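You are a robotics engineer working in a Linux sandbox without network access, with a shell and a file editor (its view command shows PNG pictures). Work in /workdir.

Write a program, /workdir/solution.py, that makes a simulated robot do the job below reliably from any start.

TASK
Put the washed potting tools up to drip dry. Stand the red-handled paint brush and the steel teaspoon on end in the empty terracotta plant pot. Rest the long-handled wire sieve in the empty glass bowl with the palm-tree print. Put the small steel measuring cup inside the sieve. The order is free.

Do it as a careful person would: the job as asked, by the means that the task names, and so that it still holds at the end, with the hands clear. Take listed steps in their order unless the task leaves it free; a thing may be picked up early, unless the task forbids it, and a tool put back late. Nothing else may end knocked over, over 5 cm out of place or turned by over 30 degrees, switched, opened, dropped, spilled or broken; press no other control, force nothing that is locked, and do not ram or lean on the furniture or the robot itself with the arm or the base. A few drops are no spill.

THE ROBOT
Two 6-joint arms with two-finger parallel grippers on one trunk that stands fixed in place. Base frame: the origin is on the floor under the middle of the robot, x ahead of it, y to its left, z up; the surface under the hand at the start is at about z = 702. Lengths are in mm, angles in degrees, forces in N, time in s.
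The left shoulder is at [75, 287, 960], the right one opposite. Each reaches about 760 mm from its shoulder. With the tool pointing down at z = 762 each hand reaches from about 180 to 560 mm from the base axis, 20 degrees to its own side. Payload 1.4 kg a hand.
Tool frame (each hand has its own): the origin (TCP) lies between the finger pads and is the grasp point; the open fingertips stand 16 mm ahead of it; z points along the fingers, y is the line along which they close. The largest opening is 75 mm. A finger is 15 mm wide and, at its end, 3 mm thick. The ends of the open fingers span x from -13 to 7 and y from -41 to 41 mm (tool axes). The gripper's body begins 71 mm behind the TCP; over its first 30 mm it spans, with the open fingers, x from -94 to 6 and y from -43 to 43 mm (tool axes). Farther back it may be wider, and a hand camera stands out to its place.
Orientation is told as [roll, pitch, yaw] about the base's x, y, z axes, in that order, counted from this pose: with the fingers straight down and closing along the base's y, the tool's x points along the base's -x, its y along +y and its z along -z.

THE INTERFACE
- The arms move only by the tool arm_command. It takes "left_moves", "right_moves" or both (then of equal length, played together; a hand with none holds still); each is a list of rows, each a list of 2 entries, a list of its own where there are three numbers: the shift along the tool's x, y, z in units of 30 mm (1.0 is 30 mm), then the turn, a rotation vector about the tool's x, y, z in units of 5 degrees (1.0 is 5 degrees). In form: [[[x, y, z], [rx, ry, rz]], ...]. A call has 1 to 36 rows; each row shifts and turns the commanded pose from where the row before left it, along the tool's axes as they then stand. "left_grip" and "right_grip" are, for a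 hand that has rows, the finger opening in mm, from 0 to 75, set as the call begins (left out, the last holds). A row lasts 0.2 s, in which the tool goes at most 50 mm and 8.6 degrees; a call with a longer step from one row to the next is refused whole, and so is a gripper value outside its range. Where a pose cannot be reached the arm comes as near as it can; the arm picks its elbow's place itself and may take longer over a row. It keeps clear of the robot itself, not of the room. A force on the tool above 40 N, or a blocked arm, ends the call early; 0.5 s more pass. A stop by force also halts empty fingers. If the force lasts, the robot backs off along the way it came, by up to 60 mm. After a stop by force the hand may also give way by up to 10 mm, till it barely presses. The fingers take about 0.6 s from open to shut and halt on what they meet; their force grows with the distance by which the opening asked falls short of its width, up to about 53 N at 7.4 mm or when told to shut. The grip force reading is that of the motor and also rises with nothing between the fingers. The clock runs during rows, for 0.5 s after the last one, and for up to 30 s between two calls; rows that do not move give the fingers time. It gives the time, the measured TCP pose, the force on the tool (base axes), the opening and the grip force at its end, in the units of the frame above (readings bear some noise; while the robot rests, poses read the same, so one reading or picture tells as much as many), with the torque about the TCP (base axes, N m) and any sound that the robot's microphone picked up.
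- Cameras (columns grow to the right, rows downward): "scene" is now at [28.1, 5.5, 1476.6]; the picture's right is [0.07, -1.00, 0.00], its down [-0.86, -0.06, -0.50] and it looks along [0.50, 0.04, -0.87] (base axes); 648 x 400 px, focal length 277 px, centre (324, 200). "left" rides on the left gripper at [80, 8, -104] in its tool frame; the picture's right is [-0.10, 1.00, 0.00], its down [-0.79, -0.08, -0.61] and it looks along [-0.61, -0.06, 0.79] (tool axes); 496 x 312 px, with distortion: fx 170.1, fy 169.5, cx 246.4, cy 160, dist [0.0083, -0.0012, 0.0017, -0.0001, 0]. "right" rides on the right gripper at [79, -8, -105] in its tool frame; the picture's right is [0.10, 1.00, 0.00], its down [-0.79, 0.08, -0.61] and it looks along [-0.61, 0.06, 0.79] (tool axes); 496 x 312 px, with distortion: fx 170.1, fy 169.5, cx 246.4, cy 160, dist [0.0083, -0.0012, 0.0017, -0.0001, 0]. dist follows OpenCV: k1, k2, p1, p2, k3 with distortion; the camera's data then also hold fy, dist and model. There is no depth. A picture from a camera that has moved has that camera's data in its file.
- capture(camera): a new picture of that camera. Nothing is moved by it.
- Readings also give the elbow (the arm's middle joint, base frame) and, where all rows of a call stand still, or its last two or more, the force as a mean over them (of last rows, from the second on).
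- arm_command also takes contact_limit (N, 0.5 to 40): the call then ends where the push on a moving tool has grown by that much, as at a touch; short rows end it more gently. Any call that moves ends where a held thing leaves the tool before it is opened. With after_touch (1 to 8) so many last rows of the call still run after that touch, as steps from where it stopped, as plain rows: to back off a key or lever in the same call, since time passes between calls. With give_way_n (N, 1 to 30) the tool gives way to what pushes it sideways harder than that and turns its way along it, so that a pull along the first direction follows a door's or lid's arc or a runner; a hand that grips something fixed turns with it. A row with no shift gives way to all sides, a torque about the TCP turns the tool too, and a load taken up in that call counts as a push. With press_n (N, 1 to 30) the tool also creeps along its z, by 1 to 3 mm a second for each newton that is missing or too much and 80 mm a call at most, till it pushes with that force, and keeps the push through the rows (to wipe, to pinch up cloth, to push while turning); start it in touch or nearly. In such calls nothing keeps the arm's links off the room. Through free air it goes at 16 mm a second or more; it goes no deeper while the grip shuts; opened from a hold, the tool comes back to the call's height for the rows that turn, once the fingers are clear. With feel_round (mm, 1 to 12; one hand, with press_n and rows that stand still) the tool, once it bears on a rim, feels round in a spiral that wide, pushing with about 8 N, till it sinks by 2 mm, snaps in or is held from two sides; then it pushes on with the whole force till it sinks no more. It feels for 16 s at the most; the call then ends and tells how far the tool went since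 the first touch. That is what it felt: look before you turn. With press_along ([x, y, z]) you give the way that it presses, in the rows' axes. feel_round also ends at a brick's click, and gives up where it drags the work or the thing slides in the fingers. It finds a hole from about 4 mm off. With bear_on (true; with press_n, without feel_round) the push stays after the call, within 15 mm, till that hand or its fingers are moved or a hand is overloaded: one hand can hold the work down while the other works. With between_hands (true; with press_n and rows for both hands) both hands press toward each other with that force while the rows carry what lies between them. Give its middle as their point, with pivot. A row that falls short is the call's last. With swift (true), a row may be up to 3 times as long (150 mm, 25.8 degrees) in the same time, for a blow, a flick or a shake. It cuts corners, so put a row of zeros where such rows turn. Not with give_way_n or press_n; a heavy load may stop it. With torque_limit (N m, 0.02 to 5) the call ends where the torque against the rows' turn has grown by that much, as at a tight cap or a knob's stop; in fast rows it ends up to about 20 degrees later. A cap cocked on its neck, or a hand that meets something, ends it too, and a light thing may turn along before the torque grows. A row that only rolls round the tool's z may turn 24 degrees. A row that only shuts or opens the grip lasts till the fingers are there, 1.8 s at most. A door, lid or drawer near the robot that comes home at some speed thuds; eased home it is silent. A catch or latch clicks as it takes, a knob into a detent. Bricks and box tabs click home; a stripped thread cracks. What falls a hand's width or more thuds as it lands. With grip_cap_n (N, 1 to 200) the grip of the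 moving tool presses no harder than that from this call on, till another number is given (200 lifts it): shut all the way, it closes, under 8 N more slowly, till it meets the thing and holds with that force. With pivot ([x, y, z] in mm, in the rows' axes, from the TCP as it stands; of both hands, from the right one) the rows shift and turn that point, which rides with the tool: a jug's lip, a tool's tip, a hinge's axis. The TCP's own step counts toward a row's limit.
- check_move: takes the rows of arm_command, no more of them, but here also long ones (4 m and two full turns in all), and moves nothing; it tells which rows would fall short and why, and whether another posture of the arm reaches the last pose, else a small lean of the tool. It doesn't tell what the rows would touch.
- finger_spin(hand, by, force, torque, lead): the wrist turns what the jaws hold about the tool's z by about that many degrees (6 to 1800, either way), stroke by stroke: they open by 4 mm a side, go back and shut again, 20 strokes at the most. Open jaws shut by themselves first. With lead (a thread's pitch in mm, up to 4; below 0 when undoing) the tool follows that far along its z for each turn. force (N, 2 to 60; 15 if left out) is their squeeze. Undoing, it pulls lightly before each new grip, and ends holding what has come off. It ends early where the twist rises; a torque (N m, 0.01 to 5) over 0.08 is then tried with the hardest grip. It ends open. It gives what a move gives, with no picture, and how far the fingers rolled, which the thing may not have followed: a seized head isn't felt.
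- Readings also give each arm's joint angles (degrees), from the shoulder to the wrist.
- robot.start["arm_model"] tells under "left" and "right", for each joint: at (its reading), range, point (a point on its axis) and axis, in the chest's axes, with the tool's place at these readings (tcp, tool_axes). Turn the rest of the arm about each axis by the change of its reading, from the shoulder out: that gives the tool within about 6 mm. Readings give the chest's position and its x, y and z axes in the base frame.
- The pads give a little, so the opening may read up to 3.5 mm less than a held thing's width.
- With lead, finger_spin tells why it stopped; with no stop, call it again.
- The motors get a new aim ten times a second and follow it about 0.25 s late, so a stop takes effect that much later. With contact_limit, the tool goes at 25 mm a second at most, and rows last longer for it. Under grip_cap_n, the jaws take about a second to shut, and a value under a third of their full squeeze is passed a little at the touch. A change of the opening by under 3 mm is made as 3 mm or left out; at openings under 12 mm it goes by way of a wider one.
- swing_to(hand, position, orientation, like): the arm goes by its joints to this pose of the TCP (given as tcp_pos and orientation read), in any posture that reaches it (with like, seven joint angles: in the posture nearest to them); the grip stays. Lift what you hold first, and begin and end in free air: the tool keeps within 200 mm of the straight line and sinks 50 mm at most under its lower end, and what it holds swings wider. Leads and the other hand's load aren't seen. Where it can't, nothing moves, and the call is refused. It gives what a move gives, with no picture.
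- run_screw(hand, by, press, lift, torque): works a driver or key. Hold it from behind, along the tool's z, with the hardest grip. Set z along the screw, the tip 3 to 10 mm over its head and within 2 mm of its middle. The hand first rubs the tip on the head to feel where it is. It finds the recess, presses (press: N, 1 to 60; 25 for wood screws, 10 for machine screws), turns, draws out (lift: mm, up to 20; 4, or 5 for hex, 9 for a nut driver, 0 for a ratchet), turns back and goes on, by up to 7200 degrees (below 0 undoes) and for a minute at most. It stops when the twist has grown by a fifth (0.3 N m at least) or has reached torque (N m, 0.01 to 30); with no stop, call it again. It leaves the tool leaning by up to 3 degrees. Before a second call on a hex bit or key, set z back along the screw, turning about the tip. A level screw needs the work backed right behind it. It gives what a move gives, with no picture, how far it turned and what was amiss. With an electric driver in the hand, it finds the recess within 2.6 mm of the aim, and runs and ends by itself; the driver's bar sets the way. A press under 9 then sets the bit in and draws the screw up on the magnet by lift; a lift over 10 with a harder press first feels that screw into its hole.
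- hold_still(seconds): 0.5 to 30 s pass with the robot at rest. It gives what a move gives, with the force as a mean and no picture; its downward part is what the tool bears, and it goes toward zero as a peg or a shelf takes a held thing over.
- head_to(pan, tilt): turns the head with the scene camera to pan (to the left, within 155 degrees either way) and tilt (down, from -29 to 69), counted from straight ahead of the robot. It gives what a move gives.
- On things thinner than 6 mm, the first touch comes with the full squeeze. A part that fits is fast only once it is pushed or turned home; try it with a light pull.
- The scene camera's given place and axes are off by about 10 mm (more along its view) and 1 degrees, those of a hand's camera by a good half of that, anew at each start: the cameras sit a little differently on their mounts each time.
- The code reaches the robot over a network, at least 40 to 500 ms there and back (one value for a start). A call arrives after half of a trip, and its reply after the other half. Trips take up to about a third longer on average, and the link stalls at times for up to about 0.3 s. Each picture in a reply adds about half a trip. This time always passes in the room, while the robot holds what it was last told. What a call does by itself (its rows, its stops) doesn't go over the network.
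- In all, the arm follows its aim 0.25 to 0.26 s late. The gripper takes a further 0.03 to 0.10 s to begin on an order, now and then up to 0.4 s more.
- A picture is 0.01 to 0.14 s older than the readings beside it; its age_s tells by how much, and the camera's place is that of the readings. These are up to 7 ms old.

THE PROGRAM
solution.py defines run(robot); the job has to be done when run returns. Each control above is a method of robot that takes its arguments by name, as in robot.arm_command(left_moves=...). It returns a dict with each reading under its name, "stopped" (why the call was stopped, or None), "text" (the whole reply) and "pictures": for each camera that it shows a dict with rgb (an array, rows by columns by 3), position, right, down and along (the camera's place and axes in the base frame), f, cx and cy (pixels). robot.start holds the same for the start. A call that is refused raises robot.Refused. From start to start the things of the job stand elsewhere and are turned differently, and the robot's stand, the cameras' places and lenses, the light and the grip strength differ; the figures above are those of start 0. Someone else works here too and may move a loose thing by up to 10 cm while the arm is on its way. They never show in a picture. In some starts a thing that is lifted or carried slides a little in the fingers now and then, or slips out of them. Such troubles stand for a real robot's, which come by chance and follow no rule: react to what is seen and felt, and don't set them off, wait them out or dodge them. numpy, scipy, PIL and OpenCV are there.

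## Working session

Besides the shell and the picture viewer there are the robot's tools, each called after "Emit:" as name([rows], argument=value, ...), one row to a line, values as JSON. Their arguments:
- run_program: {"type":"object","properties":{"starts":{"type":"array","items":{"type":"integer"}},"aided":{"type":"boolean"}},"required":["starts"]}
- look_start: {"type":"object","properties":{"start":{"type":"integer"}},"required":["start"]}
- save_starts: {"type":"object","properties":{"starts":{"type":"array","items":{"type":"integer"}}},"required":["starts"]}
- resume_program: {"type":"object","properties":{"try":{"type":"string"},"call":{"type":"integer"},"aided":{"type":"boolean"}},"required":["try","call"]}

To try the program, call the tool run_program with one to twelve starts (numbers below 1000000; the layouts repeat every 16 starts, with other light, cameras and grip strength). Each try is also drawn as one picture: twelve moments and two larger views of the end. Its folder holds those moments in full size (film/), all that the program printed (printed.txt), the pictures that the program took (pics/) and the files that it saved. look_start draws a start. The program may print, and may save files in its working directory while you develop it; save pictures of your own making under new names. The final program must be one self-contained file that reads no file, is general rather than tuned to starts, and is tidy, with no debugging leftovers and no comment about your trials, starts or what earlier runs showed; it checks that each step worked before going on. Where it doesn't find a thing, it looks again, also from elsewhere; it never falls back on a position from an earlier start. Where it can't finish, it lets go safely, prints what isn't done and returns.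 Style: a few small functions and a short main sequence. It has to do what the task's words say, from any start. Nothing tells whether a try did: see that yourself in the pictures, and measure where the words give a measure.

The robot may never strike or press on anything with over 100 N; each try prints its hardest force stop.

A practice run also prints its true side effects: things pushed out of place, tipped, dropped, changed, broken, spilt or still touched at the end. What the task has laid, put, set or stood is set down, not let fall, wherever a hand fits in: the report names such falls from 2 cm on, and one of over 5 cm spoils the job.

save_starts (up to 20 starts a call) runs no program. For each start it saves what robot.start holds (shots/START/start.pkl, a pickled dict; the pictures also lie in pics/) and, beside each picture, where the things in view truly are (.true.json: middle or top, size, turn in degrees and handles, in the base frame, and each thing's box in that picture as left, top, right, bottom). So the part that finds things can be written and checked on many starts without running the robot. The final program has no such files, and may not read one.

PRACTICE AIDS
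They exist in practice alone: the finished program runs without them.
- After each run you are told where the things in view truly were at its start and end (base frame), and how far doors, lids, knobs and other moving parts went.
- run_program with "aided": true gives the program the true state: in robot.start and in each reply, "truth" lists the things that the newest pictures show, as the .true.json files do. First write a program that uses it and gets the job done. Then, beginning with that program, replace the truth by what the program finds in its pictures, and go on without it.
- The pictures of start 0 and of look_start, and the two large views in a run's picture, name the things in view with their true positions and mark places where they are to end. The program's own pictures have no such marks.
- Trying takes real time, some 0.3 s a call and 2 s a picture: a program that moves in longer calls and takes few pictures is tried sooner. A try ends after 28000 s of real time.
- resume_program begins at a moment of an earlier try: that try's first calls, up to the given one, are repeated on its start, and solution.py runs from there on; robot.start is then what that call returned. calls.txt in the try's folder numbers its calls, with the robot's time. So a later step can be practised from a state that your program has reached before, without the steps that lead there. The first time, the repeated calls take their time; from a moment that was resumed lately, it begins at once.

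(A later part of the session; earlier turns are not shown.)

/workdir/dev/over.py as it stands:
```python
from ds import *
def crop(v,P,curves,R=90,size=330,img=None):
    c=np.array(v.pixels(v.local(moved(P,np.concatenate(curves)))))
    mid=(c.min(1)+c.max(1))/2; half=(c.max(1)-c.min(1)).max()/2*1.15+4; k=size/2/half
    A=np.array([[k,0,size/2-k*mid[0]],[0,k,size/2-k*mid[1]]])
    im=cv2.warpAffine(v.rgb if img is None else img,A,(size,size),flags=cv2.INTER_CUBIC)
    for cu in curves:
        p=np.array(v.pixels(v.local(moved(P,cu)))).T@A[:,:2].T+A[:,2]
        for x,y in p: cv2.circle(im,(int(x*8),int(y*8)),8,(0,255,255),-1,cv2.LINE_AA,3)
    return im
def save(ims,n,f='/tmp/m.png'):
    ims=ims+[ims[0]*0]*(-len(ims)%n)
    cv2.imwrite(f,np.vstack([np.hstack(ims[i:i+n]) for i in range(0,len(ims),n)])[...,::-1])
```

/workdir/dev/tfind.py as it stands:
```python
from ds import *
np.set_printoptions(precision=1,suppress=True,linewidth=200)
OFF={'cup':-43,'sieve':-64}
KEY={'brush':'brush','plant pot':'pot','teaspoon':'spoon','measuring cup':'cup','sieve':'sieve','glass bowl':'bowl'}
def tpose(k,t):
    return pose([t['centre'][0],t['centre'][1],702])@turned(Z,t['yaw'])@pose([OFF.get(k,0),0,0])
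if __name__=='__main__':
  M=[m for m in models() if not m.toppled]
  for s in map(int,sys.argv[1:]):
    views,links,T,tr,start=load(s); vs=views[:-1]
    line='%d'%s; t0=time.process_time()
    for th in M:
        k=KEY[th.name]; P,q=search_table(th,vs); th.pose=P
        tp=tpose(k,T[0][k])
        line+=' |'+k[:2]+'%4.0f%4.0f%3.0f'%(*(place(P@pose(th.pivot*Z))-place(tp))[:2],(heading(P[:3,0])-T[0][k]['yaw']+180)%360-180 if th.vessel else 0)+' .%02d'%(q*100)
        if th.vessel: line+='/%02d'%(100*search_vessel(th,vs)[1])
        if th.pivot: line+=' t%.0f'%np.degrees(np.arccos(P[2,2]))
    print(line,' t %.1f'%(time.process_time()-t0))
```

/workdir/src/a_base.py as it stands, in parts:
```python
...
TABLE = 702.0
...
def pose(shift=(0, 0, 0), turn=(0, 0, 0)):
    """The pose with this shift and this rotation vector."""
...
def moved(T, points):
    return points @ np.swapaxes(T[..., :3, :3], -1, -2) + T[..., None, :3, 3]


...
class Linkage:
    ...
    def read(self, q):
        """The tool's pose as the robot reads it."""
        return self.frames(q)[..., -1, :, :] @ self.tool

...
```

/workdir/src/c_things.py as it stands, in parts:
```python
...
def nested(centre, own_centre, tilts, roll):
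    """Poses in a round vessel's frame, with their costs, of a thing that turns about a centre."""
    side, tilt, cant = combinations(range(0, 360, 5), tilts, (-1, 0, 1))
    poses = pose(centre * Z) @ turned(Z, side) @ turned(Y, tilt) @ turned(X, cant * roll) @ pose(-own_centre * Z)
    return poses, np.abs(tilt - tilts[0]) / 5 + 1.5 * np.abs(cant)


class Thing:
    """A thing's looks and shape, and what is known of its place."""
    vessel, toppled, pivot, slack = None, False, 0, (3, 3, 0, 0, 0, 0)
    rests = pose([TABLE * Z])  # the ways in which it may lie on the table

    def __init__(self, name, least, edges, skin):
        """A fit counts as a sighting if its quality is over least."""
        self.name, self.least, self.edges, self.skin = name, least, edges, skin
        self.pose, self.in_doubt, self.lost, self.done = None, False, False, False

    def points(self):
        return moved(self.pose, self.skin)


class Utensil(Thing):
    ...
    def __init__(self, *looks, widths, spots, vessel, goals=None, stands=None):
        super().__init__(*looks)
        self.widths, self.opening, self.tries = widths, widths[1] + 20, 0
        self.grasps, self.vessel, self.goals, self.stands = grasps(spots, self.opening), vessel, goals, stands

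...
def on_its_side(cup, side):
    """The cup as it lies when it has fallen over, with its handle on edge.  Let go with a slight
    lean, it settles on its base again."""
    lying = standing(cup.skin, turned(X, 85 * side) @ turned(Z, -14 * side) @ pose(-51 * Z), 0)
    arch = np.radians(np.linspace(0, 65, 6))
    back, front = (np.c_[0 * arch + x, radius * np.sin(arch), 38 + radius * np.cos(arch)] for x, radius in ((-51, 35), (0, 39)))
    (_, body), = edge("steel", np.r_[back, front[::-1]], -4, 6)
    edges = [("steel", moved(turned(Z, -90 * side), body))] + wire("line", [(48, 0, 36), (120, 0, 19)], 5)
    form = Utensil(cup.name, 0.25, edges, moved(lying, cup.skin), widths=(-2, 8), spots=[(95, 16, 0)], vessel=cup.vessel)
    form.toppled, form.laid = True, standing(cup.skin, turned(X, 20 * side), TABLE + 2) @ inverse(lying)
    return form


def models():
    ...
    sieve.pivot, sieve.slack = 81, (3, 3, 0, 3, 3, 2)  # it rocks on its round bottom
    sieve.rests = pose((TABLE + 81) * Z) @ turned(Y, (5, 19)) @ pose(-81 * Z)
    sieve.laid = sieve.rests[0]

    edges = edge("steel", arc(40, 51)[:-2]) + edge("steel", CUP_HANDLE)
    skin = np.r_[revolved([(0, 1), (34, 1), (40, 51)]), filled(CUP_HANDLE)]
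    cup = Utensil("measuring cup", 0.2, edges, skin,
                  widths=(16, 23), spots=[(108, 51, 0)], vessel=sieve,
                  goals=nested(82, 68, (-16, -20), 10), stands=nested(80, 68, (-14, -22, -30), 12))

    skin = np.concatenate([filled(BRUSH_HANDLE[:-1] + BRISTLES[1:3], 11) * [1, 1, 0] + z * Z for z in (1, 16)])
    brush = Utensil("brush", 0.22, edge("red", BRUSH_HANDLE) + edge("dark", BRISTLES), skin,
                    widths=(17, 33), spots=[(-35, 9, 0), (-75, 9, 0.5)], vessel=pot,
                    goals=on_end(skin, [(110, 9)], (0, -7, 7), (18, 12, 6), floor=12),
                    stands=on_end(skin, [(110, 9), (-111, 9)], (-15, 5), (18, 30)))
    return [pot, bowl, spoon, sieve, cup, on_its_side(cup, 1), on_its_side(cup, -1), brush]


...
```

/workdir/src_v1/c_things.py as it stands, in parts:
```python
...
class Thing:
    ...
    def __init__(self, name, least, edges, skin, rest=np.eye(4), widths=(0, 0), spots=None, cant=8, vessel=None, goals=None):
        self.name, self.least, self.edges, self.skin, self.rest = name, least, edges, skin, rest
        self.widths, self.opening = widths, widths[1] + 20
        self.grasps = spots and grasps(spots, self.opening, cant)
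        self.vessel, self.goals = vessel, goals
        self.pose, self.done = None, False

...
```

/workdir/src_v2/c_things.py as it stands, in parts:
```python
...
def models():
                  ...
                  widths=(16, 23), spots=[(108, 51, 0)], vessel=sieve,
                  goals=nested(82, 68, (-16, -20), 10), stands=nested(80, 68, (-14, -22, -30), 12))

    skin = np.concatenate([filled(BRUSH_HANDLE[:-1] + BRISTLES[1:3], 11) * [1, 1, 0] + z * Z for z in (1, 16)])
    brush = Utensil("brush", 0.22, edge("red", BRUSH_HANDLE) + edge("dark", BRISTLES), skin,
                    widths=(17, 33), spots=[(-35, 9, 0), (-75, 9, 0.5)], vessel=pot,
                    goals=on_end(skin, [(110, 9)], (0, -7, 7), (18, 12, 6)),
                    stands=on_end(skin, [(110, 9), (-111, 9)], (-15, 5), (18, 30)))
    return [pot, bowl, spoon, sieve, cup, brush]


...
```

```bash
cd /workdir; cat src/d_arm.py src/e_plan.py; cat dev/hooks.py
```

```text
# ------------------------------------------------------------------ arms

def gripper(opening):
    """The gripper's convex parts, each by its two end faces, in the tool's frame."""
    half = opening / 2
    fingers = [np.r_[block((-13, 7), (s * half, s * (half + 3)), (16,)),
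                     block((-82, 7), (s * half, s * (half + 27)), (-60,))] for s in (1, -1)]
    others = [((-94, 6), (-48, 48), (-62, -101)), ((-76, -12), (-32, 32), (-101, -260)),
              ((-12, 70), (-10, 10), (-100, -125)), ((66, 98), (-22, 22), (-95, -128))]
    return fingers + [np.r_[block(x, y, z[:1]), block(x, y, z[1:])] for x, y, z in others]


def gripper_skin(opening):
    """Points all over the gripper."""
    rows = []
    for part in gripper(opening):
        for face in strung(part.reshape(2, 12), 24).reshape(-1, 4, 3):
            rows.append(strung(face[[0, 1, 3, 2, 0]], 12) if length(face[0] - face[3]) > 30 else face)
    return np.concatenate(rows)


class Stopped(Exception):
    """A step did not work; the text says why."""


class Arm:
    """Moves one arm through joint postures and keeps track of where it is and was sent."""
    PARKED = np.array([-50.0, 0, 100, 80, 90, 0])

    def __init__(self, robot, hand):
        self.robot, self.hand, self.link = robot, hand, Linkage(robot.start, hand)
        self.note(robot.start)
        self.sent, self.slipped = self.q, False

    def note(self, reply):
        self.q = np.array(reply[self.hand + "_joint angles"])[Linkage.JOINTS]
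        self.width = reply[self.hand + "_gripper_width"]

    def tool(self):
        return self.link.true(self.q)

    def command(self, rows, **options):
        try:
            reply = self.robot.arm_command(**{self.hand + "_moves": rows.tolist()}, **options)
        except self.robot.Refused as refusal:
            reply = {**self.robot.hold_still(seconds=0.5), "stopped": str(refusal)}
        self.note(reply)
        self.slipped = "left the tool" in (reply["stopped"] or "")
        if reply["stopped"] or "out of reach" in reply["text"]:
            self.sent = self.q
            raise Stopped(reply["stopped"] or "the arm fell short")

    def follow(self, postures, pace=1.0, **options):
        """Goes through the postures, easing in and out."""
        path = strung(np.vstack([self.sent, postures]), 0.1)
        tools = self.link.read(path)
        steps = inverse(tools[:-1]) @ tools[1:]
        effort = np.r_[0, np.cumsum(np.maximum(length(place(steps)) / 30, length(turn_of(steps)) / 6))] / pace
        clock = np.linspace(0, 1, int(effort[-1] * 1.3) + 3)
        eased = effort[-1] * (clock - 0.045 * np.sin(2 * np.pi * clock))
        tools = self.link.read(np.transpose([np.interp(eased, effort, angles) for angles in path.T]))
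        steps = inverse(tools[:-1]) @ tools[1:]
        rows = np.stack([place(steps) / 30, turn_of(steps) / 5], 1)
        self.sent = path[-1]
        for first in range(0, len(rows), 36):
            self.command(rows[first:first + 36], **options)

    def creep(self, tools):
        """Goes slowly through the poses, making up for the sag and friction that the arm shows now."""
        self.follow(self.link.posture(tools) + np.clip(self.sent - self.q, -5, 5), pace=0.4)

    def lower_to(self, goal):
        """Comes down onto the pose in ever shorter stages."""
        top = max(place(self.tool())[2] - place(goal)[2], 30)
        for heights in (np.linspace(top, 25, 8)[1:], [12], [5], [0]):
            self.creep(raised(goal, heights))

    def let_go(self, opening):
        """Opens the fingers and draws them back and up."""
        self.grip(opening)
        back = np.linspace(10, 35, 4)
        self.creep(raised(self.tool() @ pose(np.outer(-back, Z)), 0.7 * back))

    def grip(self, opening):
        self.command(np.zeros((4, 2, 3)), **{self.hand + "_grip": opening})

    def bodies(self):
        """The convex parts of the arm, as far as they can hide things from a camera."""
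        points = self.link.joints(self.q)[0]
        ball = np.r_[ring(55, 0, 8), ring(35, 45, 4), ring(35, -45, 4)]
        links = [np.r_[points[i] + ball, points[j] + ball] for i, j in ((1, 2), (2, 3), (3, 4), (4, 5))]
        return [moved(self.tool(), part) for part in gripper(self.width)] + links

    def look(self):
        view = View(self.robot.capture(camera=self.hand)["pictures"][self.hand], self.hand, self.q)
        view.pose = hand_camera(self.link, self.q, view.given)
        for part in self.bodies()[:3]:
            view.hide(part)
        for image in view.cues.values():
            image[int(0.76 * len(image)):] = np.nan
        return view

    def lookout(self, spot, roll, lean, cant):
        """A tool pose well over the things from which the hand's camera sees the spot."""
        side, spot = SIDE[self.hand], np.array(spot)
        tool = (turned(Z, self.link.bearing(spot)) @ turned(X, side * cant) @ turned(Y, -lean)
                @ DOWN @ turned(Z, side * roll))
        eye, sight = moved(tool, np.array([[80, 0, -104], [-0.22, 0, 1]]))
        tool[:3, 3] = spot - eye + sight * (TABLE + 190 + eye[2] - spot[2]) / sight[2]
        outward = np.r_[(place(tool) - self.link.points[0])[:2], 0]
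        tool[:3, 3] += outward * (np.clip(length(outward), 230, 440 + 2 * lean) / length(outward) - 1)
        tool[0, 3] += max(TRUNK - moved(tool, gripper_skin(self.width))[:, 0].min(), 0)
        return tool


# ------------------------------------------------------------------ planning

class Relief:
    """The heights of what stands on the table, swollen by several margins."""
    LOW, SIZE, STEP, MARGINS = np.array([0, -900]), (400, 600), 3, (3, 6, 9, 15, 24)

    def __init__(self, point_sets):
        points, top = np.concatenate([np.zeros((1, 3)), *point_sets]), np.zeros(self.SIZE, np.float32)
        np.maximum.at(top, self.cells(points), points[:, 2])
        disks = [cv2.getStructuringElement(cv2.MORPH_ELLIPSE, (2 * m // self.STEP + 1,) * 2) for m in self.MARGINS]
        self.tops = np.stack([cv2.dilate(top, disk) + m for disk, m in zip(disks, self.MARGINS)], -1)

    def cells(self, points):
        cells = ((points[..., :2] - self.LOW) / self.STEP).astype(int).clip(0, np.subtract(self.SIZE, 1))
        return cells[..., 0], cells[..., 1]

    def crowding(self, points):
        """For each set of points, how many of the margins it breaks (5: it all but touches)."""
        return (points[..., 2:] < self.tops[self.cells(points)]).any(-2).sum(-1)

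    def overlap(self, points):
        """For each set of points, how far it sinks into the relief."""
        return (self.tops[self.cells(points)][..., 0] - points[..., 2]).max(-1).clip(0)


class Planner:
    """Chooses how to hold a thing and how to set it down, by reach and by room."""
    NO_WAY = 30
    CROWDING_COST = np.array([0, 0.2, 0.7, 1.5, 3, NO_WAY])

    def __init__(self, thing, things, clutter):
        others = [other for other in things if other is not thing]
        self.thing, self.clutter, self.skin = thing, clutter, gripper_skin(thing.opening)
        self.solid = Relief(other.points() for other in others)
        mates = [other for other in others if (other.done or other.lost) and other.vessel is thing.vessel]
        self.mates = Relief(other.points() for other in mates)
        self.beside = Relief(other.points() for other in others if other not in (thing.vessel, thing.vessel.vessel, *mates))
        self.waiting = Relief(other.points() + 300 * Z for other in others if other.vessel and not other.done)
        self.places = [place(other.pose) for other in others]
        self.body = self.skin[:, 2] < -55
        tools, cost = thing.grasps
        behind_tips = moved(thing.pose @ tools, self.skin[self.skin[:, 2] < -15])
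        self.grasps = tools, cost + self.NO_WAY * (Relief([thing.points()]).crowding(behind_tips) > 3)

    def room_cost(self, tools):
        skin = moved(tools, self.skin)
        barred = ((skin[..., 2] < TABLE + np.where(self.body, 10, -4)) | (skin[..., 0] < TRUNK)).any(1)
        return self.CROWDING_COST[self.solid.crowding(skin)] + 0.4 * self.clutter.crowding(skin) + self.NO_WAY * barred

    def blocked(self, tool):
        """Whether the hand would run well into another thing."""
        return self.solid.overlap(moved(tool, self.skin)) > 12

    def costs(self, link, poses, grasps):
        """The cost of holding the thing in each pose (rows) with each grasp (columns); poses and
        grasps come with costs of their own.  Pairs far worse than the best are left infinite."""
        tools = (poses[0][:, None] @ grasps[0]).reshape(-1, 4, 4)
        cost, full = np.add.outer(poses[1], grasps[1]).ravel(), np.full(len(tools), np.inf)
        some = np.flatnonzero(cost < self.NO_WAY)
        spare = np.minimum(link.solve(tools[some])[1], link.solve(raised(tools[some], 60))[1] + 3)
        cost[some] += np.where(spare > 1, 8 / (np.abs(spare) + 2), self.NO_WAY)
        order = np.argsort(cost)
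        for first in range(0, min(np.sum(cost < self.NO_WAY), 15000), 500):
            batch = order[first:first + 500]
            if cost[batch[0]] > full.min() + 1.5:
                break
            full[batch] = cost[batch] + self.room_cost(tools[batch])
        return full.reshape(len(poses[0]), -1)

    def cheapest(self, link, poses, grasps):
        costs = self.costs(link, poses, grasps)
        row, column = np.unravel_index(costs.argmin(), costs.shape)
        return costs[row, column], poses[0][row], grasps[0][column]

    def goals(self):
        """The thing's poses in its vessel."""
        poses, cost = self.thing.vessel.pose @ self.thing.goals[0], self.thing.goals[1]
        skin = moved(poses, self.thing.skin[::5])
        cost = cost + self.CROWDING_COST[self.beside.crowding(skin)] + 0.2 * self.clutter.crowding(skin)
        return poses, cost + self.mates.overlap(skin) / 30 + 1.5 * self.waiting.crowding(skin)

    def spots(self):
        """The thing's poses on the table, between its place and the other things."""
        here = place(self.thing.pose)
        spots = np.concatenate([strung([here, there], 40)[:-1] for there in self.places]) * [1, 1, 0]
        poses = (pose(spots)[:, None] @ turned(Z, np.arange(0, 360, 20))).reshape(-1, 4, 4) @ self.thing.laid
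        skin = moved(poses, self.thing.skin[::5])
        crowded = self.solid.crowding(skin) + self.clutter.crowding(skin)
        return poses, length(place(poses) - here) / 200 + self.NO_WAY * crowded

    def layovers(self, links):
        """The poses on the table, with the cost of putting the thing away from there."""
        spots = self.spots()
        onward = [self.costs(link, self.goals(), self.grasps).min(0) for link in links]
        costs = [self.costs(link, spots, (self.grasps[0], then)).min(1) for link, then in zip(links, onward)]
        return spots[0], 4 + np.min(costs, 0)

    def loosened(self, poses, cost):
        """The poses, and dearer ones that are a little higher or more tilted."""
        rise, roll, pitch = combinations((0, 6, 12), (0, -6, 6), (0, -6, 6))
        tilt, pivot = np.c_[roll, pitch, 0 * roll], self.thing.pivot * Z
        poses = raised(poses[:, None] @ pose(pivot, tilt) @ pose(-pivot), rise + length(tilt) / 2)
        return poses.reshape(-1, 4, 4), np.add.outer(cost, rise / 3 + length(tilt) / 2).ravel()

    def move(self, arms, poses):
        """The best way to bring the thing to one of the poses: cost, pose, grasp and arm."""
        ways = []
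        for arm in arms:
            picks = self.costs(arm.link, (self.thing.pose[None], [0]), self.grasps)[0]
            ways.append((*self.cheapest(arm.link, poses, (self.grasps[0], picks)), arm))
        return min(ways, key=lambda way: way[0])


def route(link, q, goal, body, relief, floor):
    """Postures that lead up, across and to over the goal, as low as the relief and the floor let
    the body (points in the tool's frame) pass."""
    ends = np.array([link.true(q), goal])
    lowest = moved(ends, body)[..., 2].min(1)
    for level in np.arange(floor, TABLE + 300, 15):
        rise = np.maximum(level - lowest, 0)
        up = np.vstack([q, link.posture(raised(ends[0], np.linspace(0, rise[0], 8)[1:]))])
        across = np.linspace(up[-1], link.posture(raised(goal, rise[1])), 30)
        points = moved(link.true(across), body)
        if relief.crowding(points).max() == 0 and points[..., 2].min() > floor - 10:
            break
    return np.vstack([up[1:], across[-1]])


# ================= development hooks
import pickle, time
LOG = open('log.txt', 'w')
STATE = dict(n=0, truth={}, t0=time.process_time(), sim=0, pics=[])
TRUE = {'brush': 'paint brush', 'plant pot': 'clay plant pot', 'teaspoon': 'teaspoon', 'measuring cup': 'measuring cup', 'sieve': 'sieve', 'glass bowl': 'medium palm-print bowl'}
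np.set_printoptions(precision=1, suppress=True, linewidth=220)
def log(*a):
    print('%3d %5.1f' % (STATE['n'], STATE['sim']), *a, file=LOG, flush=True)
class Spy:
    def __init__(self, r):
        self.r, self.start, self.Refused = r, r.start, r.Refused
    def __getattr__(self, k):
        def call(**kw):
            rep = getattr(self.r, k)(**kw); STATE['n'] += 1; STATE['sim'] = rep.get('time_s', STATE['sim'])
            for t in rep.get('truth') or []:
                old = STATE['truth'].get(t['name']); STATE['truth'][t['name']] = t; th = STATE.get('thing')
                if old and 'tumbler' not in t['name'] and length(np.subtract(old['centre'], t['centre'])) > 6 and not (th and TRUE[th.name] == t['name']):
                    log('!! moved', t['name'], old['centre'], '->', t['centre'], 'tcps', np.round(rep.get('left_tcp_pos', 0)), np.round(rep.get('right_tcp_pos', 0)))
            STATE['last'] = rep
            if rep.get('stopped') or 'sound' in rep.get('text', '') or 'out of reach' in rep.get('text', ''): log('!!', k, str(rep.get('stopped'))[:90], [l[:100] for l in rep['text'].split('\n') if 'sound' in l or 'reach' in l])
            return rep
        return call
def wrap(owner, name, after):
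    f = owner[name] if isinstance(owner, dict) else getattr(owner, name)
    def g(*a, **k):
        r = f(*a, **k); after(r, *a, **k); return r
    if isinstance(owner, dict): owner[name] = g
    else: setattr(owner, name, g)
def _view(r, v, picture, *a): v.rgb = np.asarray(picture['rgb']); v.n = STATE['n']
wrap(View, '__init__', _view)
def brief(T): return '%s r%s' % (place(T), turn_of(T))
def versus(th, P):
    t = STATE['truth'].get(TRUE[th.name]); lo, hi = th.skin.min(0), th.skin.max(0)
    mid = moved(P, ((lo + hi) / 2)[None])[0]; tilt = np.degrees(np.arccos(np.clip(P[2, 2], -1, 1)))
    s = 'mid %s yaw %.0f tilt %.0f' % (mid, heading(P[:3, 0]), tilt)
    return s + (' TRUE d%s yaw %s tilt %s foot %s' % (mid - t['centre'] - STATE.get('gauge', 0), t['yaw'], t['tilt'], t['foot_top_z']) if t else '')
def crop(v, th, P, size=260):
    pts = np.concatenate([p.mean(1) for _, p in th.edges]); c = np.array(v.pixels(v.local(moved(P, pts)))).T
    lo, hi = np.maximum(c.min(0), 0), np.minimum(c.max(0), v.rgb.shape[1::-1]); mid = (lo + hi) / 2; k = size / max((hi - lo).max() * 1.3, 110)
    A = np.array([[k, 0, size / 2 - k * mid[0]], [0, k, size / 2 - k * mid[1]]])
    im = cv2.warpAffine(v.rgb, A, (size, size), flags=cv2.INTER_CUBIC)
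    for x, y in (c @ A[:, :2].T + A[:, 2])[::2]: cv2.circle(im, (int(np.clip(x, -999, 999) * 8), int(np.clip(y, -999, 999) * 8)), 7, (0, 255, 255), -1, cv2.LINE_AA, 3)
    return im
DEPTH = [0]
def nest(name, after):
    f = globals()[name]
    def g(*a, **k):
        DEPTH[0] += 1; r = f(*a, **k); DEPTH[0] -= 1
        if not DEPTH[0]: after(r, *a, **k)
        return r
    globals()[name] = g
def fitted(label):
    def after(r, th, views, *a):
        if label == 'level' and STATE.get('near') is not None and length(place(r[0]) - place(STATE['near'])) < 5: return
        if label == 'nudge': STATE['near'] = r[0]
        if r[0] is None: return log(label, th.name, 'None q%.2f' % r[1])
        each = ' '.join('%.2f/%.2f' % (s[0] / max(n[0], .01), n[0]) for s, n in (agreement(th, r[0][None], [v]) for v in views[:4]))
        log(label, th.name, 'q%.2f' % r[1], '(%s)' % each, versus(th, r[0]))
        if label == 'hand': log('    hold change', brief(inverse(a[0]) @ r[0] @ inverse(a[1])))
        if len(views) < 6 and label in ('hand', 'nudge', 'vessel'):
            for v in (views[:2] if len(views) < 3 else views[1:3]):
                im = crop(v, th, r[0]); cv2.putText(im, '%d %s %.2f' % (v.n, label, r[1]), (3, 14), 0, .5, (255, 255, 0), 1, cv2.LINE_AA); STATE['pics'].append(im)
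        FITS.append((label, th.name, r, [keep(v) for v in views], a, dict(STATE['truth'])))
    return after
FITS, VIEWS = [], {}
def keep(v):
    d = {k: x for k, x in vars(v).items() if k != 'cues'}; d['open'] = np.isfinite(v.cues['red'])
    VIEWS.setdefault(v.n, d['rgb']); d['rgb'] = VIEWS[v.n]; d['open'] = np.packbits(d['open']); return d
for n, l in (('search_table', 'table'), ('nudge', 'nudge'), ('in_hand', 'hand'), ('search_vessel', 'vessel'), ('search_level', 'level')): nest(n, fitted(l))
def _missing(r, th, views):
    s, n = agreement(th, th.pose[None], views)
    if r: log('!! missing', th.name, '%.2f/%.2f' % (s[0] / n[0], n[0]))
wrap(globals(), 'missing', _missing)
def _cal(r, views, links): log('cal', r[1], *[l.errors[:9] for l in links.values()])
wrap(globals(), 'calibrate', _cal)
def _move(r, self, arms, poses):
    STATE['thing'] = self.thing; g = r[2]; log('plan', self.thing.name, r[3].hand, 'cost %.1f' % r[0], 'grasp x%.0f tilt %.0f cant %.0f cam %+.0f' % (g[0, 3], np.degrees(np.arcsin(g[0, 2])), np.degrees(np.arcsin(g[1, 2])), g[0, 0]), 'q', r[3].link.solve(self.thing.pose @ g)[0].round(), '->', r[3].link.solve(r[1] @ g)[0].round(), place(r[1]))
wrap(Planner, 'move', _move)
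def _aim(r, b, arm, th, hold, goal, final): log('aim', final, brief(inverse(goal) @ r), 'at', place(r), 'spare %.1f' % arm.link.solve(r @ inverse(hold))[1])
wrap(Bench, 'aim', _aim)
def _track(r, b, th, views): log('!! shift' if r > 25 else 'shift', th.name, '%.0f' % r)
wrap(Bench, 'track', _track)
def held(arm):
    th = STATE.get('thing'); t = th and STATE['truth'].get(TRUE[th.name])
    if not t or arm.width > th.widths[1] + 5: return ''
    return 'w%.1f in tool %s' % (arm.width, moved(inverse(arm.tool()), (np.array(t['centre']) + STATE.get('gauge', 0))[None])[0])
def _follow(r, arm, postures, pace=1, **k):
    F = np.array(STATE['last'][arm.hand + '_wrist_force'])
    if held(arm) or abs(F).max() > 8: log('      .', 'lag %.1f' % abs(arm.sent - arm.q).max(), 'z %.0f' % place(arm.tool())[2], 'F', F.round(), held(arm))
def _ready(r, b):
    d = [moved(t.pose, ((t.skin.min(0) + t.skin.max(0)) / 2)[None])[0] - STATE['truth'][TRUE[t.name]]['centre'] for t in b.things if t.name in ('teaspoon', 'brush', 'measuring cup') and TRUE[t.name] in STATE['truth']]
    if d: STATE['gauge'] = np.median(d, 0) * [1, 1, 0]; log('gauge', STATE['gauge'])
wrap(Bench, 'get_ready', _ready)
wrap(Arm, 'follow', _follow)
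def _lower(r, arm, goal): log('lowered', place(arm.tool()) - place(goal), turn_of(inverse(goal) @ arm.tool()))
wrap(Arm, 'lower_to', _lower)
def _grip(r, arm, o): log('grip', o, '->', arm.width, STATE['last'][arm.hand + '_grasp_force'], 'F', np.array(STATE['last'][arm.hand + '_wrist_force']), held(arm))
wrap(Arm, 'grip', _grip)
_run = run
def run(robot):
    try:
        _run(Spy(robot))
    finally:
        for k, n in TRUE.items():
            t = STATE['truth'].get(n)
            if t: log('end', k, t['centre'], 'tilt', t['tilt'], t['foot_top_z'])
        log('cpu %.0f' % (time.process_time() - STATE['t0'])); p = STATE['pics']
        if p:
            p = p + [p[0] * 0] * (-len(p) % 6)
            cv2.imwrite('fits.jpg', np.vstack([np.hstack(p[i:i + 6]) for i in range(0, len(p), 6)])[..., ::-1])
        pickle.dump((FITS, {k: v for k, v in robot.start.items() if k != 'pictures'}), open('fits.pkl', 'wb'))
```

```bash
cd /workdir; cat dev/ttop.py dev/summ.sh dev/lg.sh; ls dev runs; df -h /workdir
```

```text
from showfit import *
from over import save
M=models(); forms=[m for m in M if m.toppled]; ims=[]
for a in sys.argv[1:]:
    run,which=a.split(':'); F,start=loadfits(run); seen=set()
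    for f in F:
        key=tuple(d['n'] for d in f[3])
        if f[0]!='table' or key in seen or (which!='all' and max(key) not in map(int,which.split(','))): continue
        seen.add(key); vs=[view(d) for d in f[3]]; t=f[5].get('measuring cup')
        region=(t['centre'],160) if len(vs)<6 and t else ()
        r=[(*search_table(m,vs,*region),m) for m in forms]; P,q,m=max(r,key=lambda r:r[1])
        print(run,max(key),len(vs),'q %.2f %.2f'%(r[0][1],r[1][1]),'handle',moved(P,np.array([[95,0,16.]]))[0],'yaw %.0f'%heading(P[:3,0]),'true',t and (t['handles'],t['yaw'],t['tilt']),'each',' '.join('%.2f/%.1f'%(s[0]/max(n[0],.01),n[0]) for s,n in (agreement(m,P[None],[v]) for v in vs) if n[0]>.3))
        if which!='all':
          for v in vs:
            pts=np.concatenate([p.reshape(-1,3) for _,p in m.edges]); c=np.array(v.pixels(v.local(moved(P,pts)))).T
            if agreement(m,P[None],[v])[1][0]<.4: continue
            lo,hi=c.min(0),c.max(0); k=260/max(hi-lo); mid=(lo+hi)/2; A=np.array([[k,0,150-k*mid[0]],[0,k,150-k*mid[1]]]); im=cv2.warpAffine(v.rgb,A,(300,300),flags=cv2.INTER_CUBIC)
            for i,(x,y) in enumerate(c@A[:,:2].T+A[:,2]): cv2.circle(im,(int(x*8),int(y*8)),7,(0,255,255) if i%2 else (255,0,0),-1,cv2.LINE_AA,3)
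            ims.append(im)
if ims: save(ims[:12],6)
#!/bin/bash
# one compact block per run
for d in /workdir/runs/$1*; do echo "== $(basename $d) $(tail -1 $d/log.txt)"; grep -E '!!' $d/log.txt | cut -c1-170 | head -${2:-8}
python - $d <<'PY'
import sys,re
L=open(sys.argv[1]+'/log.txt').read().split('\n'); o=[]
for l in L:
    m=re.search(r'^ *(\d+) .* vessel (\w+).*? q([-\d.]+) ',l)
    if m and int(m[1])>33: o.append('%s:%s%s'%(m[1],m[2][:2],m[3][1:]))
print('  vessel',' '.join(o))
print('  end',' '.join(re.sub(r'.* end (\w\w).*tilt (\S+) .*',r'\1 \2',l) for l in L if ' end ' in l and 'pot' not in l and 'bowl' not in l), '| lowered max', max([max(abs(float(x)) for x in re.search(r'lowered \[(.*?)\]',l)[1].split()) for l in L if 'lowered' in l]+[0]), '| F max', max([max(abs(float(x)) for x in re.search(r' F \[(.*?)\]',l)[1].split()) for l in L if ' F [' in l]+[0]))
PY
done
#!/bin/bash
# lg.sh RUN from to [exclude]
cut -c1-190 /workdir/runs/$1/log.txt | sed -E 's/ +/ /g; s/\(.*\) mid/mid/; s/ foot .*//' | awk -v a=$2 -v b=$3 '$1>=a && $1<=b' | grep -vE "${4:-zzzz}"
dev:
ba.py
cache_16.pkl
cache_17.pkl
cache_18.pkl
cache_19.pkl
cache_20.pkl
cache_21.pkl
cache_22.pkl
cache_23.pkl
cache_24.pkl
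cache_25.pkl
cache_26.pkl
cache_27.pkl
cal2.py
collect.py
ds.py
explore1.py
explore2.py
fitmodel.py
geo.py
hooks.py
kin.py
lg.sh
load2.py
mont.py
mont2.py
old_a.py
old_b.py
over.py
selfcol.py
selfcol2.py
showfit.py
spoonend.py
spoonpot.py
spoonpot2.py
spoontab.py
summ.sh
t1.py
t2.py
t3.py
t4.py
t5.py
t6.py
tfind.py
tplan.py
ttop.py
tune.py
vcue.py
view_obj.py

runs:
002_start0
003_start11
003_start4
004_start16
004_start17
004_start18
004_start19
004_start20
004_start21
004_start22
004_start23
004_start24
004_start25
004_start26
004_start27
005_start2
005_start3
006_start3
006_start5
006_start6
006_start7
007_start0
007_start12
007_start13
007_start14
007_start8
007_start9
008_start8
009_start8
010_start8
011_start8
012_start28
012_start29
012_start30
012_start31
012_start33
012_start35
012_start36
012_start38
013_start28
013_start30
013_start35
013_start38
013_start40
013_start41
013_start48
013_start52
014_start32
014_start34
014_start37
014_start39
014_start42
014_start43
014_start45
014_start46
014_start47
014_start51
Filesystem      Size  Used Avail Use% Mounted on
/dev/vda        252G  4.9G   77G   6% /
```

```bash
cd /workdir; for d in runs/01[234]*; do grep -hE '!! moved|left the tool' $d/log.txt | cut -c1-200 | sed "s|^|$(basename $d) |" | head -4; done
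```

```text
012_start28 144 374.9 !! moved sieve [465.0, -30.0, 775.0] -> [460.0, -32.0, 790.0] tcps [ 208.  474. 1003.] [ 303. -180.  837.]
012_start28 144 374.9 !! moved measuring cup [471.0, 34.0, 775.0] -> [467.0, 33.0, 785.0] tcps [ 208.  474. 1003.] [ 303. -180.  837.]
012_start28 147 384.1 !! moved sieve [460.0, -32.0, 790.0] -> [465.0, -29.0, 774.0] tcps [ 208.  474. 1003.] [ 293. -210.  853.]
012_start28 147 384.1 !! moved measuring cup [467.0, 33.0, 785.0] -> [476.0, 36.0, 774.0] tcps [ 208.  474. 1003.] [ 293. -210.  853.]
012_start30 160 442.3 !! moved paint brush [351.0, -162.0, 710.0] -> [350.0, -168.0, 710.0] tcps [344.   3. 753.] [ 209. -477.  997.]
012_start30 161 444.3 !! moved paint brush [350.0, -168.0, 710.0] -> [338.0, -217.0, 710.0] tcps [345.   4. 753.] [ 208. -477.  997.]
012_start30 247 691.3 !! arm_command stopped in row 8 (right hand): the held thing left the tool; the commanded pose is now the []
012_start31 152 353.4 !! moved teaspoon [423.0, -251.0, 767.0] -> [416.0, -260.0, 768.0] tcps [206. 475. 999.] [ 415. -190.  932.]
012_start35 205 469.2 !! moved sieve [566.0, -32.0, 776.0] -> [560.0, -15.0, 780.0] tcps [ 206.  476. 1000.] [ 387. -156.  722.]
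012_start35 205 469.2 !! moved medium palm-print bowl [620.0, 0.0, 742.0] -> [610.0, 25.0, 743.0] tcps [ 206.  476. 1000.] [ 387. -156.  722.]
012_start35 205 469.2 !! moved measuring cup [584.0, -40.0, 775.0] -> [578.0, -20.0, 780.0] tcps [ 206.  476. 1000.] [ 387. -156.  722.]
012_start35 206 471.9 !! moved sieve [560.0, -15.0, 780.0] -> [545.0, -18.0, 787.0] tcps [ 206.  476. 1000.] [ 384. -160.  834.]
012_start36 110 257.1 !! arm_command stopped in row 5 (right hand): the held thing left the tool; the commanded pose is now the []
012_start38 161 396.4 !! moved sieve [517.0, -35.0, 777.0] -> [509.0, -29.0, 781.0] tcps [632. -40. 837.] [ 209. -476.  999.]
013_start30  38 149.8 !! moved measuring cup [323.0, 59.0, 728.0] -> [339.0, -38.0, 728.0] tcps [422.  60. 752.] [ 207. -476.  998.]
013_start30 168 487.5 !! moved teaspoon [508.0, -142.0, 775.0] -> [501.0, -143.0, 771.0] tcps [ 208.  479. 1002.] [496. -86. 855.]
013_start40 220 502.7 !! moved teaspoon [628.0, -242.0, 774.0] -> [634.0, -240.0, 775.0] tcps [ 207.  476. 1002.] [ 629. -246.  858.]
013_start48  76 226.0 !! arm_command stopped in row 7 (right hand): the held thing left the tool; the commanded pose is now the []
014_start32  38 133.9 !! moved measuring cup [272.0, -10.0, 728.0] -> [339.0, -57.0, 723.0] tcps [ 206.  474. 1000.] [374. -26. 753.]
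014_start32  39 135.3 !! moved measuring cup [339.0, -57.0, 723.0] -> [313.0, -63.0, 728.0] tcps [ 206.  474. 1000.] [367. -37. 718.]
014_start32 127 314.8 !! arm_command stopped in row 6 (right hand): the held thing left the tool; the commanded pose is now the []
014_start32 188 437.0 !! arm_command stopped in row 5 (left hand): the held thing left the tool; the commanded pose is now the  []
014_start37 200 426.6 !! moved teaspoon [671.0, -291.0, 772.0] -> [676.0, -288.0, 775.0] tcps [206. 475. 997.] [ 678. -276.  858.]
014_start42  48 144.1 !! arm_command stopped in row 5 (right hand): the held thing left the tool; the commanded pose is now the []
014_start43 182 412.6 !! moved teaspoon [501.0, -303.0, 776.0] -> [507.0, -299.0, 777.0] tcps [207. 476. 998.] [ 521. -281.  854.]
014_start46 121 286.7 !! arm_command stopped in row 10 (left hand): the held thing left the tool; the commanded pose is now the []
014_start46 174 416.6 !! moved measuring cup [293.0, -47.0, 735.0] -> [284.0, -35.0, 750.0] tcps [ 208.  474. 1002.] [ 352. -194.  762.]
014_start46 177 425.4 !! moved measuring cup [284.0, -36.0, 750.0] -> [301.0, -57.0, 729.0] tcps [ 208.  474. 1002.] [ 417. -149.  926.]
014_start46 183 440.5 !! moved teaspoon [491.0, -134.0, 766.0] -> [483.0, -142.0, 768.0] tcps [ 208.  474. 1002.] [502. -93. 857.]
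014_start47  45 157.4 !! arm_command stopped in row 6 (left hand): the held thing left the tool; the commanded pose is now the  []
```

```bash
cd /workdir; dev/lg.sh 014_start46 108 165 'nudge|level|hold change|shift ' | cut -c1-200; cat dev/showfit.py
```

```text
114 278.6 lowered [-0.8 0.5 -0.4] [-0. 0.3 0.1]
115 280.3 grip 0 -> 19.1 50.9 F [-2.1 2. 1.2] w19.1 in tool [64.1 -3.7 27.8]
118 282.8 . lag 1.0 z 797 F [ 4. -3. -4.] w19.1 in tool [62.6 -4.5 28.9]
120 282.8 hand measuring cup q0.52 mid [326.8 58.9 764.3] yaw -69 tilt 2 TRUE d[ 1.2 0.3 -3.7] yaw -69.0 tilt 1
121 286.7 !! arm_command stopped in row 10 (left hand): the held thing left the tool; the commanded pose is now the []
122 288.4 grip 43 -> 42.5 0.1 F [-0.9 1.4 0.5] 
125 297.2 !! missing measuring cup 0.00/1.00
133 318.6 table measuring cup q0.11 mid [257.4 25.4 728. ] yaw 95 tilt 0 TRUE d[-41.3 74.8 -7. ] yaw -51.0 tilt 85
154 376.6 . lag 0.7 z 910 F [-9. -3. -1.] 
162 395.4 table measuring cup q0.09 mid [262.8 28.3 728. ] yaw 93 tilt 0 TRUE d[-35.8 77.7 -7. ] yaw -51.0 tilt 85
162 395.4 plan brush right cost 2.3 grasp x-33 tilt 10 cant -0 cam +1 q [ 6. 41. 120. 23. 79. 81.] -> [ 13. 35. 108. -5. 41. -38.] [507.6 -88.1 818.3]
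163 401.4 grip 53 -> 53.0 0.2 F [ 1.8 -1.7 1. ] 
from tfind import *
def loadfits(run):
    F,start=pickle.load(open('/workdir/runs/%s/fits.pkl'%run,'rb')); return F,start
def view(d):
    v=View.__new__(View); v.__dict__.update(d); v.cues=cues(v.rgb,9 if v.hand else 5)
    o=np.unpackbits(d['open'])[:v.rgb.shape[0]*v.rgb.shape[1]].reshape(v.rgb.shape[:2])
    for c in v.cues.values(): c[o==0]=np.nan
    return v
if __name__=='__main__':
    M={t.name:t for t in models() if not t.toppled}; ims=[]
    for a in sys.argv[1:]:
        run,ns=a.split(':'); F,start=loadfits(run)
        for n in map(int,ns.split(',')):
            hits=[(f,d) for f in F for d in f[3] if d['n']==n]
            if not hits:
                p=glob.glob('/workdir/runs/%s/pics/*%03d*.png'%(run,n)); print(n,p); ims.append(cv2.resize(cv2.imread(p[0])[...,::-1],(496,312))); continue
            v=view(hits[0][1]); im=v.rgb.copy(); im[np.isnan(v.cues['red'])]//=np.array([1,1,2],np.uint8)
            A=np.eye(3)[:2]; 
            if not v.hand:
                c=np.array(v.pixels(v.local(place(hits[0][0][2][0])[None])))[:,0]; A=np.array([[2.5,0,248-2.5*c[0]],[0,2.5,170-2.5*c[1]]])
            im=cv2.warpAffine(im,A,(496,312),flags=cv2.INTER_CUBIC)
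            for f,d in hits:
                if f[2][0] is None: continue
                pts=np.concatenate([p.mean(1) for _,p in M[f[1]].edges])
                for x,y in np.array(v.pixels(v.local(moved(f[2][0],pts)))).T@A[:,:2].T+A[:,2]:
                    cv2.circle(im,(int(np.clip(x,-999,999)*8),int(np.clip(y,-999,999)*8)),6,(0,255,255),-1,cv2.LINE_AA,3)
            cv2.putText(im,'%s %d'%(run,n),(3,14),0,.5,(255,255,0),1,cv2.LINE_AA); ims.append(im)
    from over import save
    save(ims,3)
```

```bash
cd /workdir; python - <<'EOF'
import re
p='src/c_things.py'; s=open(p).read()
s=s.replace('''    vessel, toppled, pivot, slack = None, False, 0, (3, 3, 0, 0, 0, 0)
    rests = pose([TABLE * Z])  # the ways in which it may lie on the table
''','''    vessel, pivot, slack = None, 0, (3, 3, 0, 0, 0, 0)
    rests = pose([TABLE * Z])  # the ways in which it may lie on the table
    fallen, toppled = (), False  # its models for when it has fallen over, and whether this is one
''')
s=s.replace('''        self.pose, self.in_doubt, self.lost, self.done = None, False, False, False

    def points(self):
        return moved(self.pose, self.skin)
''','''        self.pose, self.in_doubt, self.lost, self.done, self.tries = None, False, False, False, 0
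        self.upright = self

    def points(self):
        return moved(self.pose, self.skin)
''')
s=s.replace("self.widths, self.opening, self.tries = widths, widths[1] + 20, 0","self.widths, self.opening = widths, widths[1] + 20")
s=s.replace("widths=(-2, 8), spots=[(95, 16, 0)]","widths=(-2, 20), spots=[(95, 16, 0)]")
s=s.replace('''    form.toppled, form.laid = True, standing''','''    form.upright, form.toppled = cup, True
    form.laid = standing''')
s=s.replace('''                  goals=nested(82, 68, (-16, -20), 10), stands=nested(80, 68, (-14, -22, -30), 12))
''','''                  goals=nested(82, 68, (-16, -20), 10), stands=nested(80, 68, (-14, -22, -30), 12))
    cup.fallen = on_its_side(cup, 1), on_its_side(cup, -1)
''')
s=s.replace("return [pot, bowl, spoon, sieve, cup, on_its_side(cup, 1), on_its_side(cup, -1), brush]","return [pot, bowl, spoon, sieve, cup, brush]")
open(p,'w').write(s)
EOF
sed -i 's/forms=\[m for m in M if m.toppled\]/forms=M[4].fallen/' dev/ttop.py; cat dev/tfind.py | head -30; cat dev/tplan.py
```

```text
from ds import *
np.set_printoptions(precision=1,suppress=True,linewidth=200)
OFF={'cup':-43,'sieve':-64}
KEY={'brush':'brush','plant pot':'pot','teaspoon':'spoon','measuring cup':'cup','sieve':'sieve','glass bowl':'bowl'}
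def tpose(k,t):
    return pose([t['centre'][0],t['centre'][1],702])@turned(Z,t['yaw'])@pose([OFF.get(k,0),0,0])
if __name__=='__main__':
  M=[m for m in models() if not m.toppled]
  for s in map(int,sys.argv[1:]):
    views,links,T,tr,start=load(s); vs=views[:-1]
    line='%d'%s; t0=time.process_time()
    for th in M:
        k=KEY[th.name]; P,q=search_table(th,vs); th.pose=P
        tp=tpose(k,T[0][k])
        line+=' |'+k[:2]+'%4.0f%4.0f%3.0f'%(*(place(P@pose(th.pivot*Z))-place(tp))[:2],(heading(P[:3,0])-T[0][k]['yaw']+180)%360-180 if th.vessel else 0)+' .%02d'%(q*100)
        if th.vessel: line+='/%02d'%(100*search_vessel(th,vs)[1])
        if th.pivot: line+=' t%.0f'%np.degrees(np.arccos(P[2,2]))
    print(line,' t %.1f'%(time.process_time()-t0))
from tfind import *
import json,os
KEY={'brush':'brush','plant pot':'pot','teaspoon':'spoon','measuring cup':'cup','sieve':'sieve','glass bowl':'bowl'}
def layout(s):
    st=pickle.load(open('/workdir/shots/%d/start.pkl'%s,'rb'))
    f=[x for x in glob.glob('/workdir/shots/%d/**/*scene*.true.json'%s,recursive=True)][0]
    J=json.load(open(f)); J=J if isinstance(J,list) else J.get('things',J)
    return st,{t['name']:t for t in J}
class A:
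    def __init__(s,st,h): s.hand=h; s.link=Linkage(st,h)
def desc(th,r):
    cost,goal,g,arm=r; z=g[:3,2]; tz=(goal@g)[:3,2]
    return '%s %s%4.1f x%4.0f t%3.0f c%3.0f h%4.0f p%3.0f'%(KEY[th.name][:2],arm.hand[0],cost,g[0,3],np.degrees(np.arcsin(z[0])),np.degrees(np.arcsin(z[1])),heading(goal[:3,0]*(1 if abs(goal[2,0])<.7 else np.sign(goal[2,0]))),np.degrees(np.arccos(min(1,-tz[2]))))
if __name__=='__main__':
  M=[m for m in models() if not m.toppled]
  for s in map(int,sys.argv[1:]):
    st,T=layout(s); arms=[A(st,h) for h in SIDE]
    for th in M: th.done=False; k=KEY[th.name]; th.pose=tpose(k,T[NAMES[k]])@pose((0,0,-702))@th.rests[0]
    line='%2d'%s; t0=time.time()
    for th in [M[int(i)] for i in os.environ.get("ORD","2345")]:
        p=Planner(th,M,Relief([])); r=p.move(arms,p.goals())
        if r[0]>7:
            r2=p.move(arms,p.layovers([a.link for a in arms]))
            if r2[0]<r[0]:
                line+=' |(%.0f) via '%r[0]+desc(th,r2)+str(place(r2[1])[:2].round()); th.pose=r2[1]; r=p.move(arms,p.goals())
        line+=' |'+desc(th,r); th.pose=r[1]; th.done=True
    print(line,'%.1fs'%(time.time()-t0))
```

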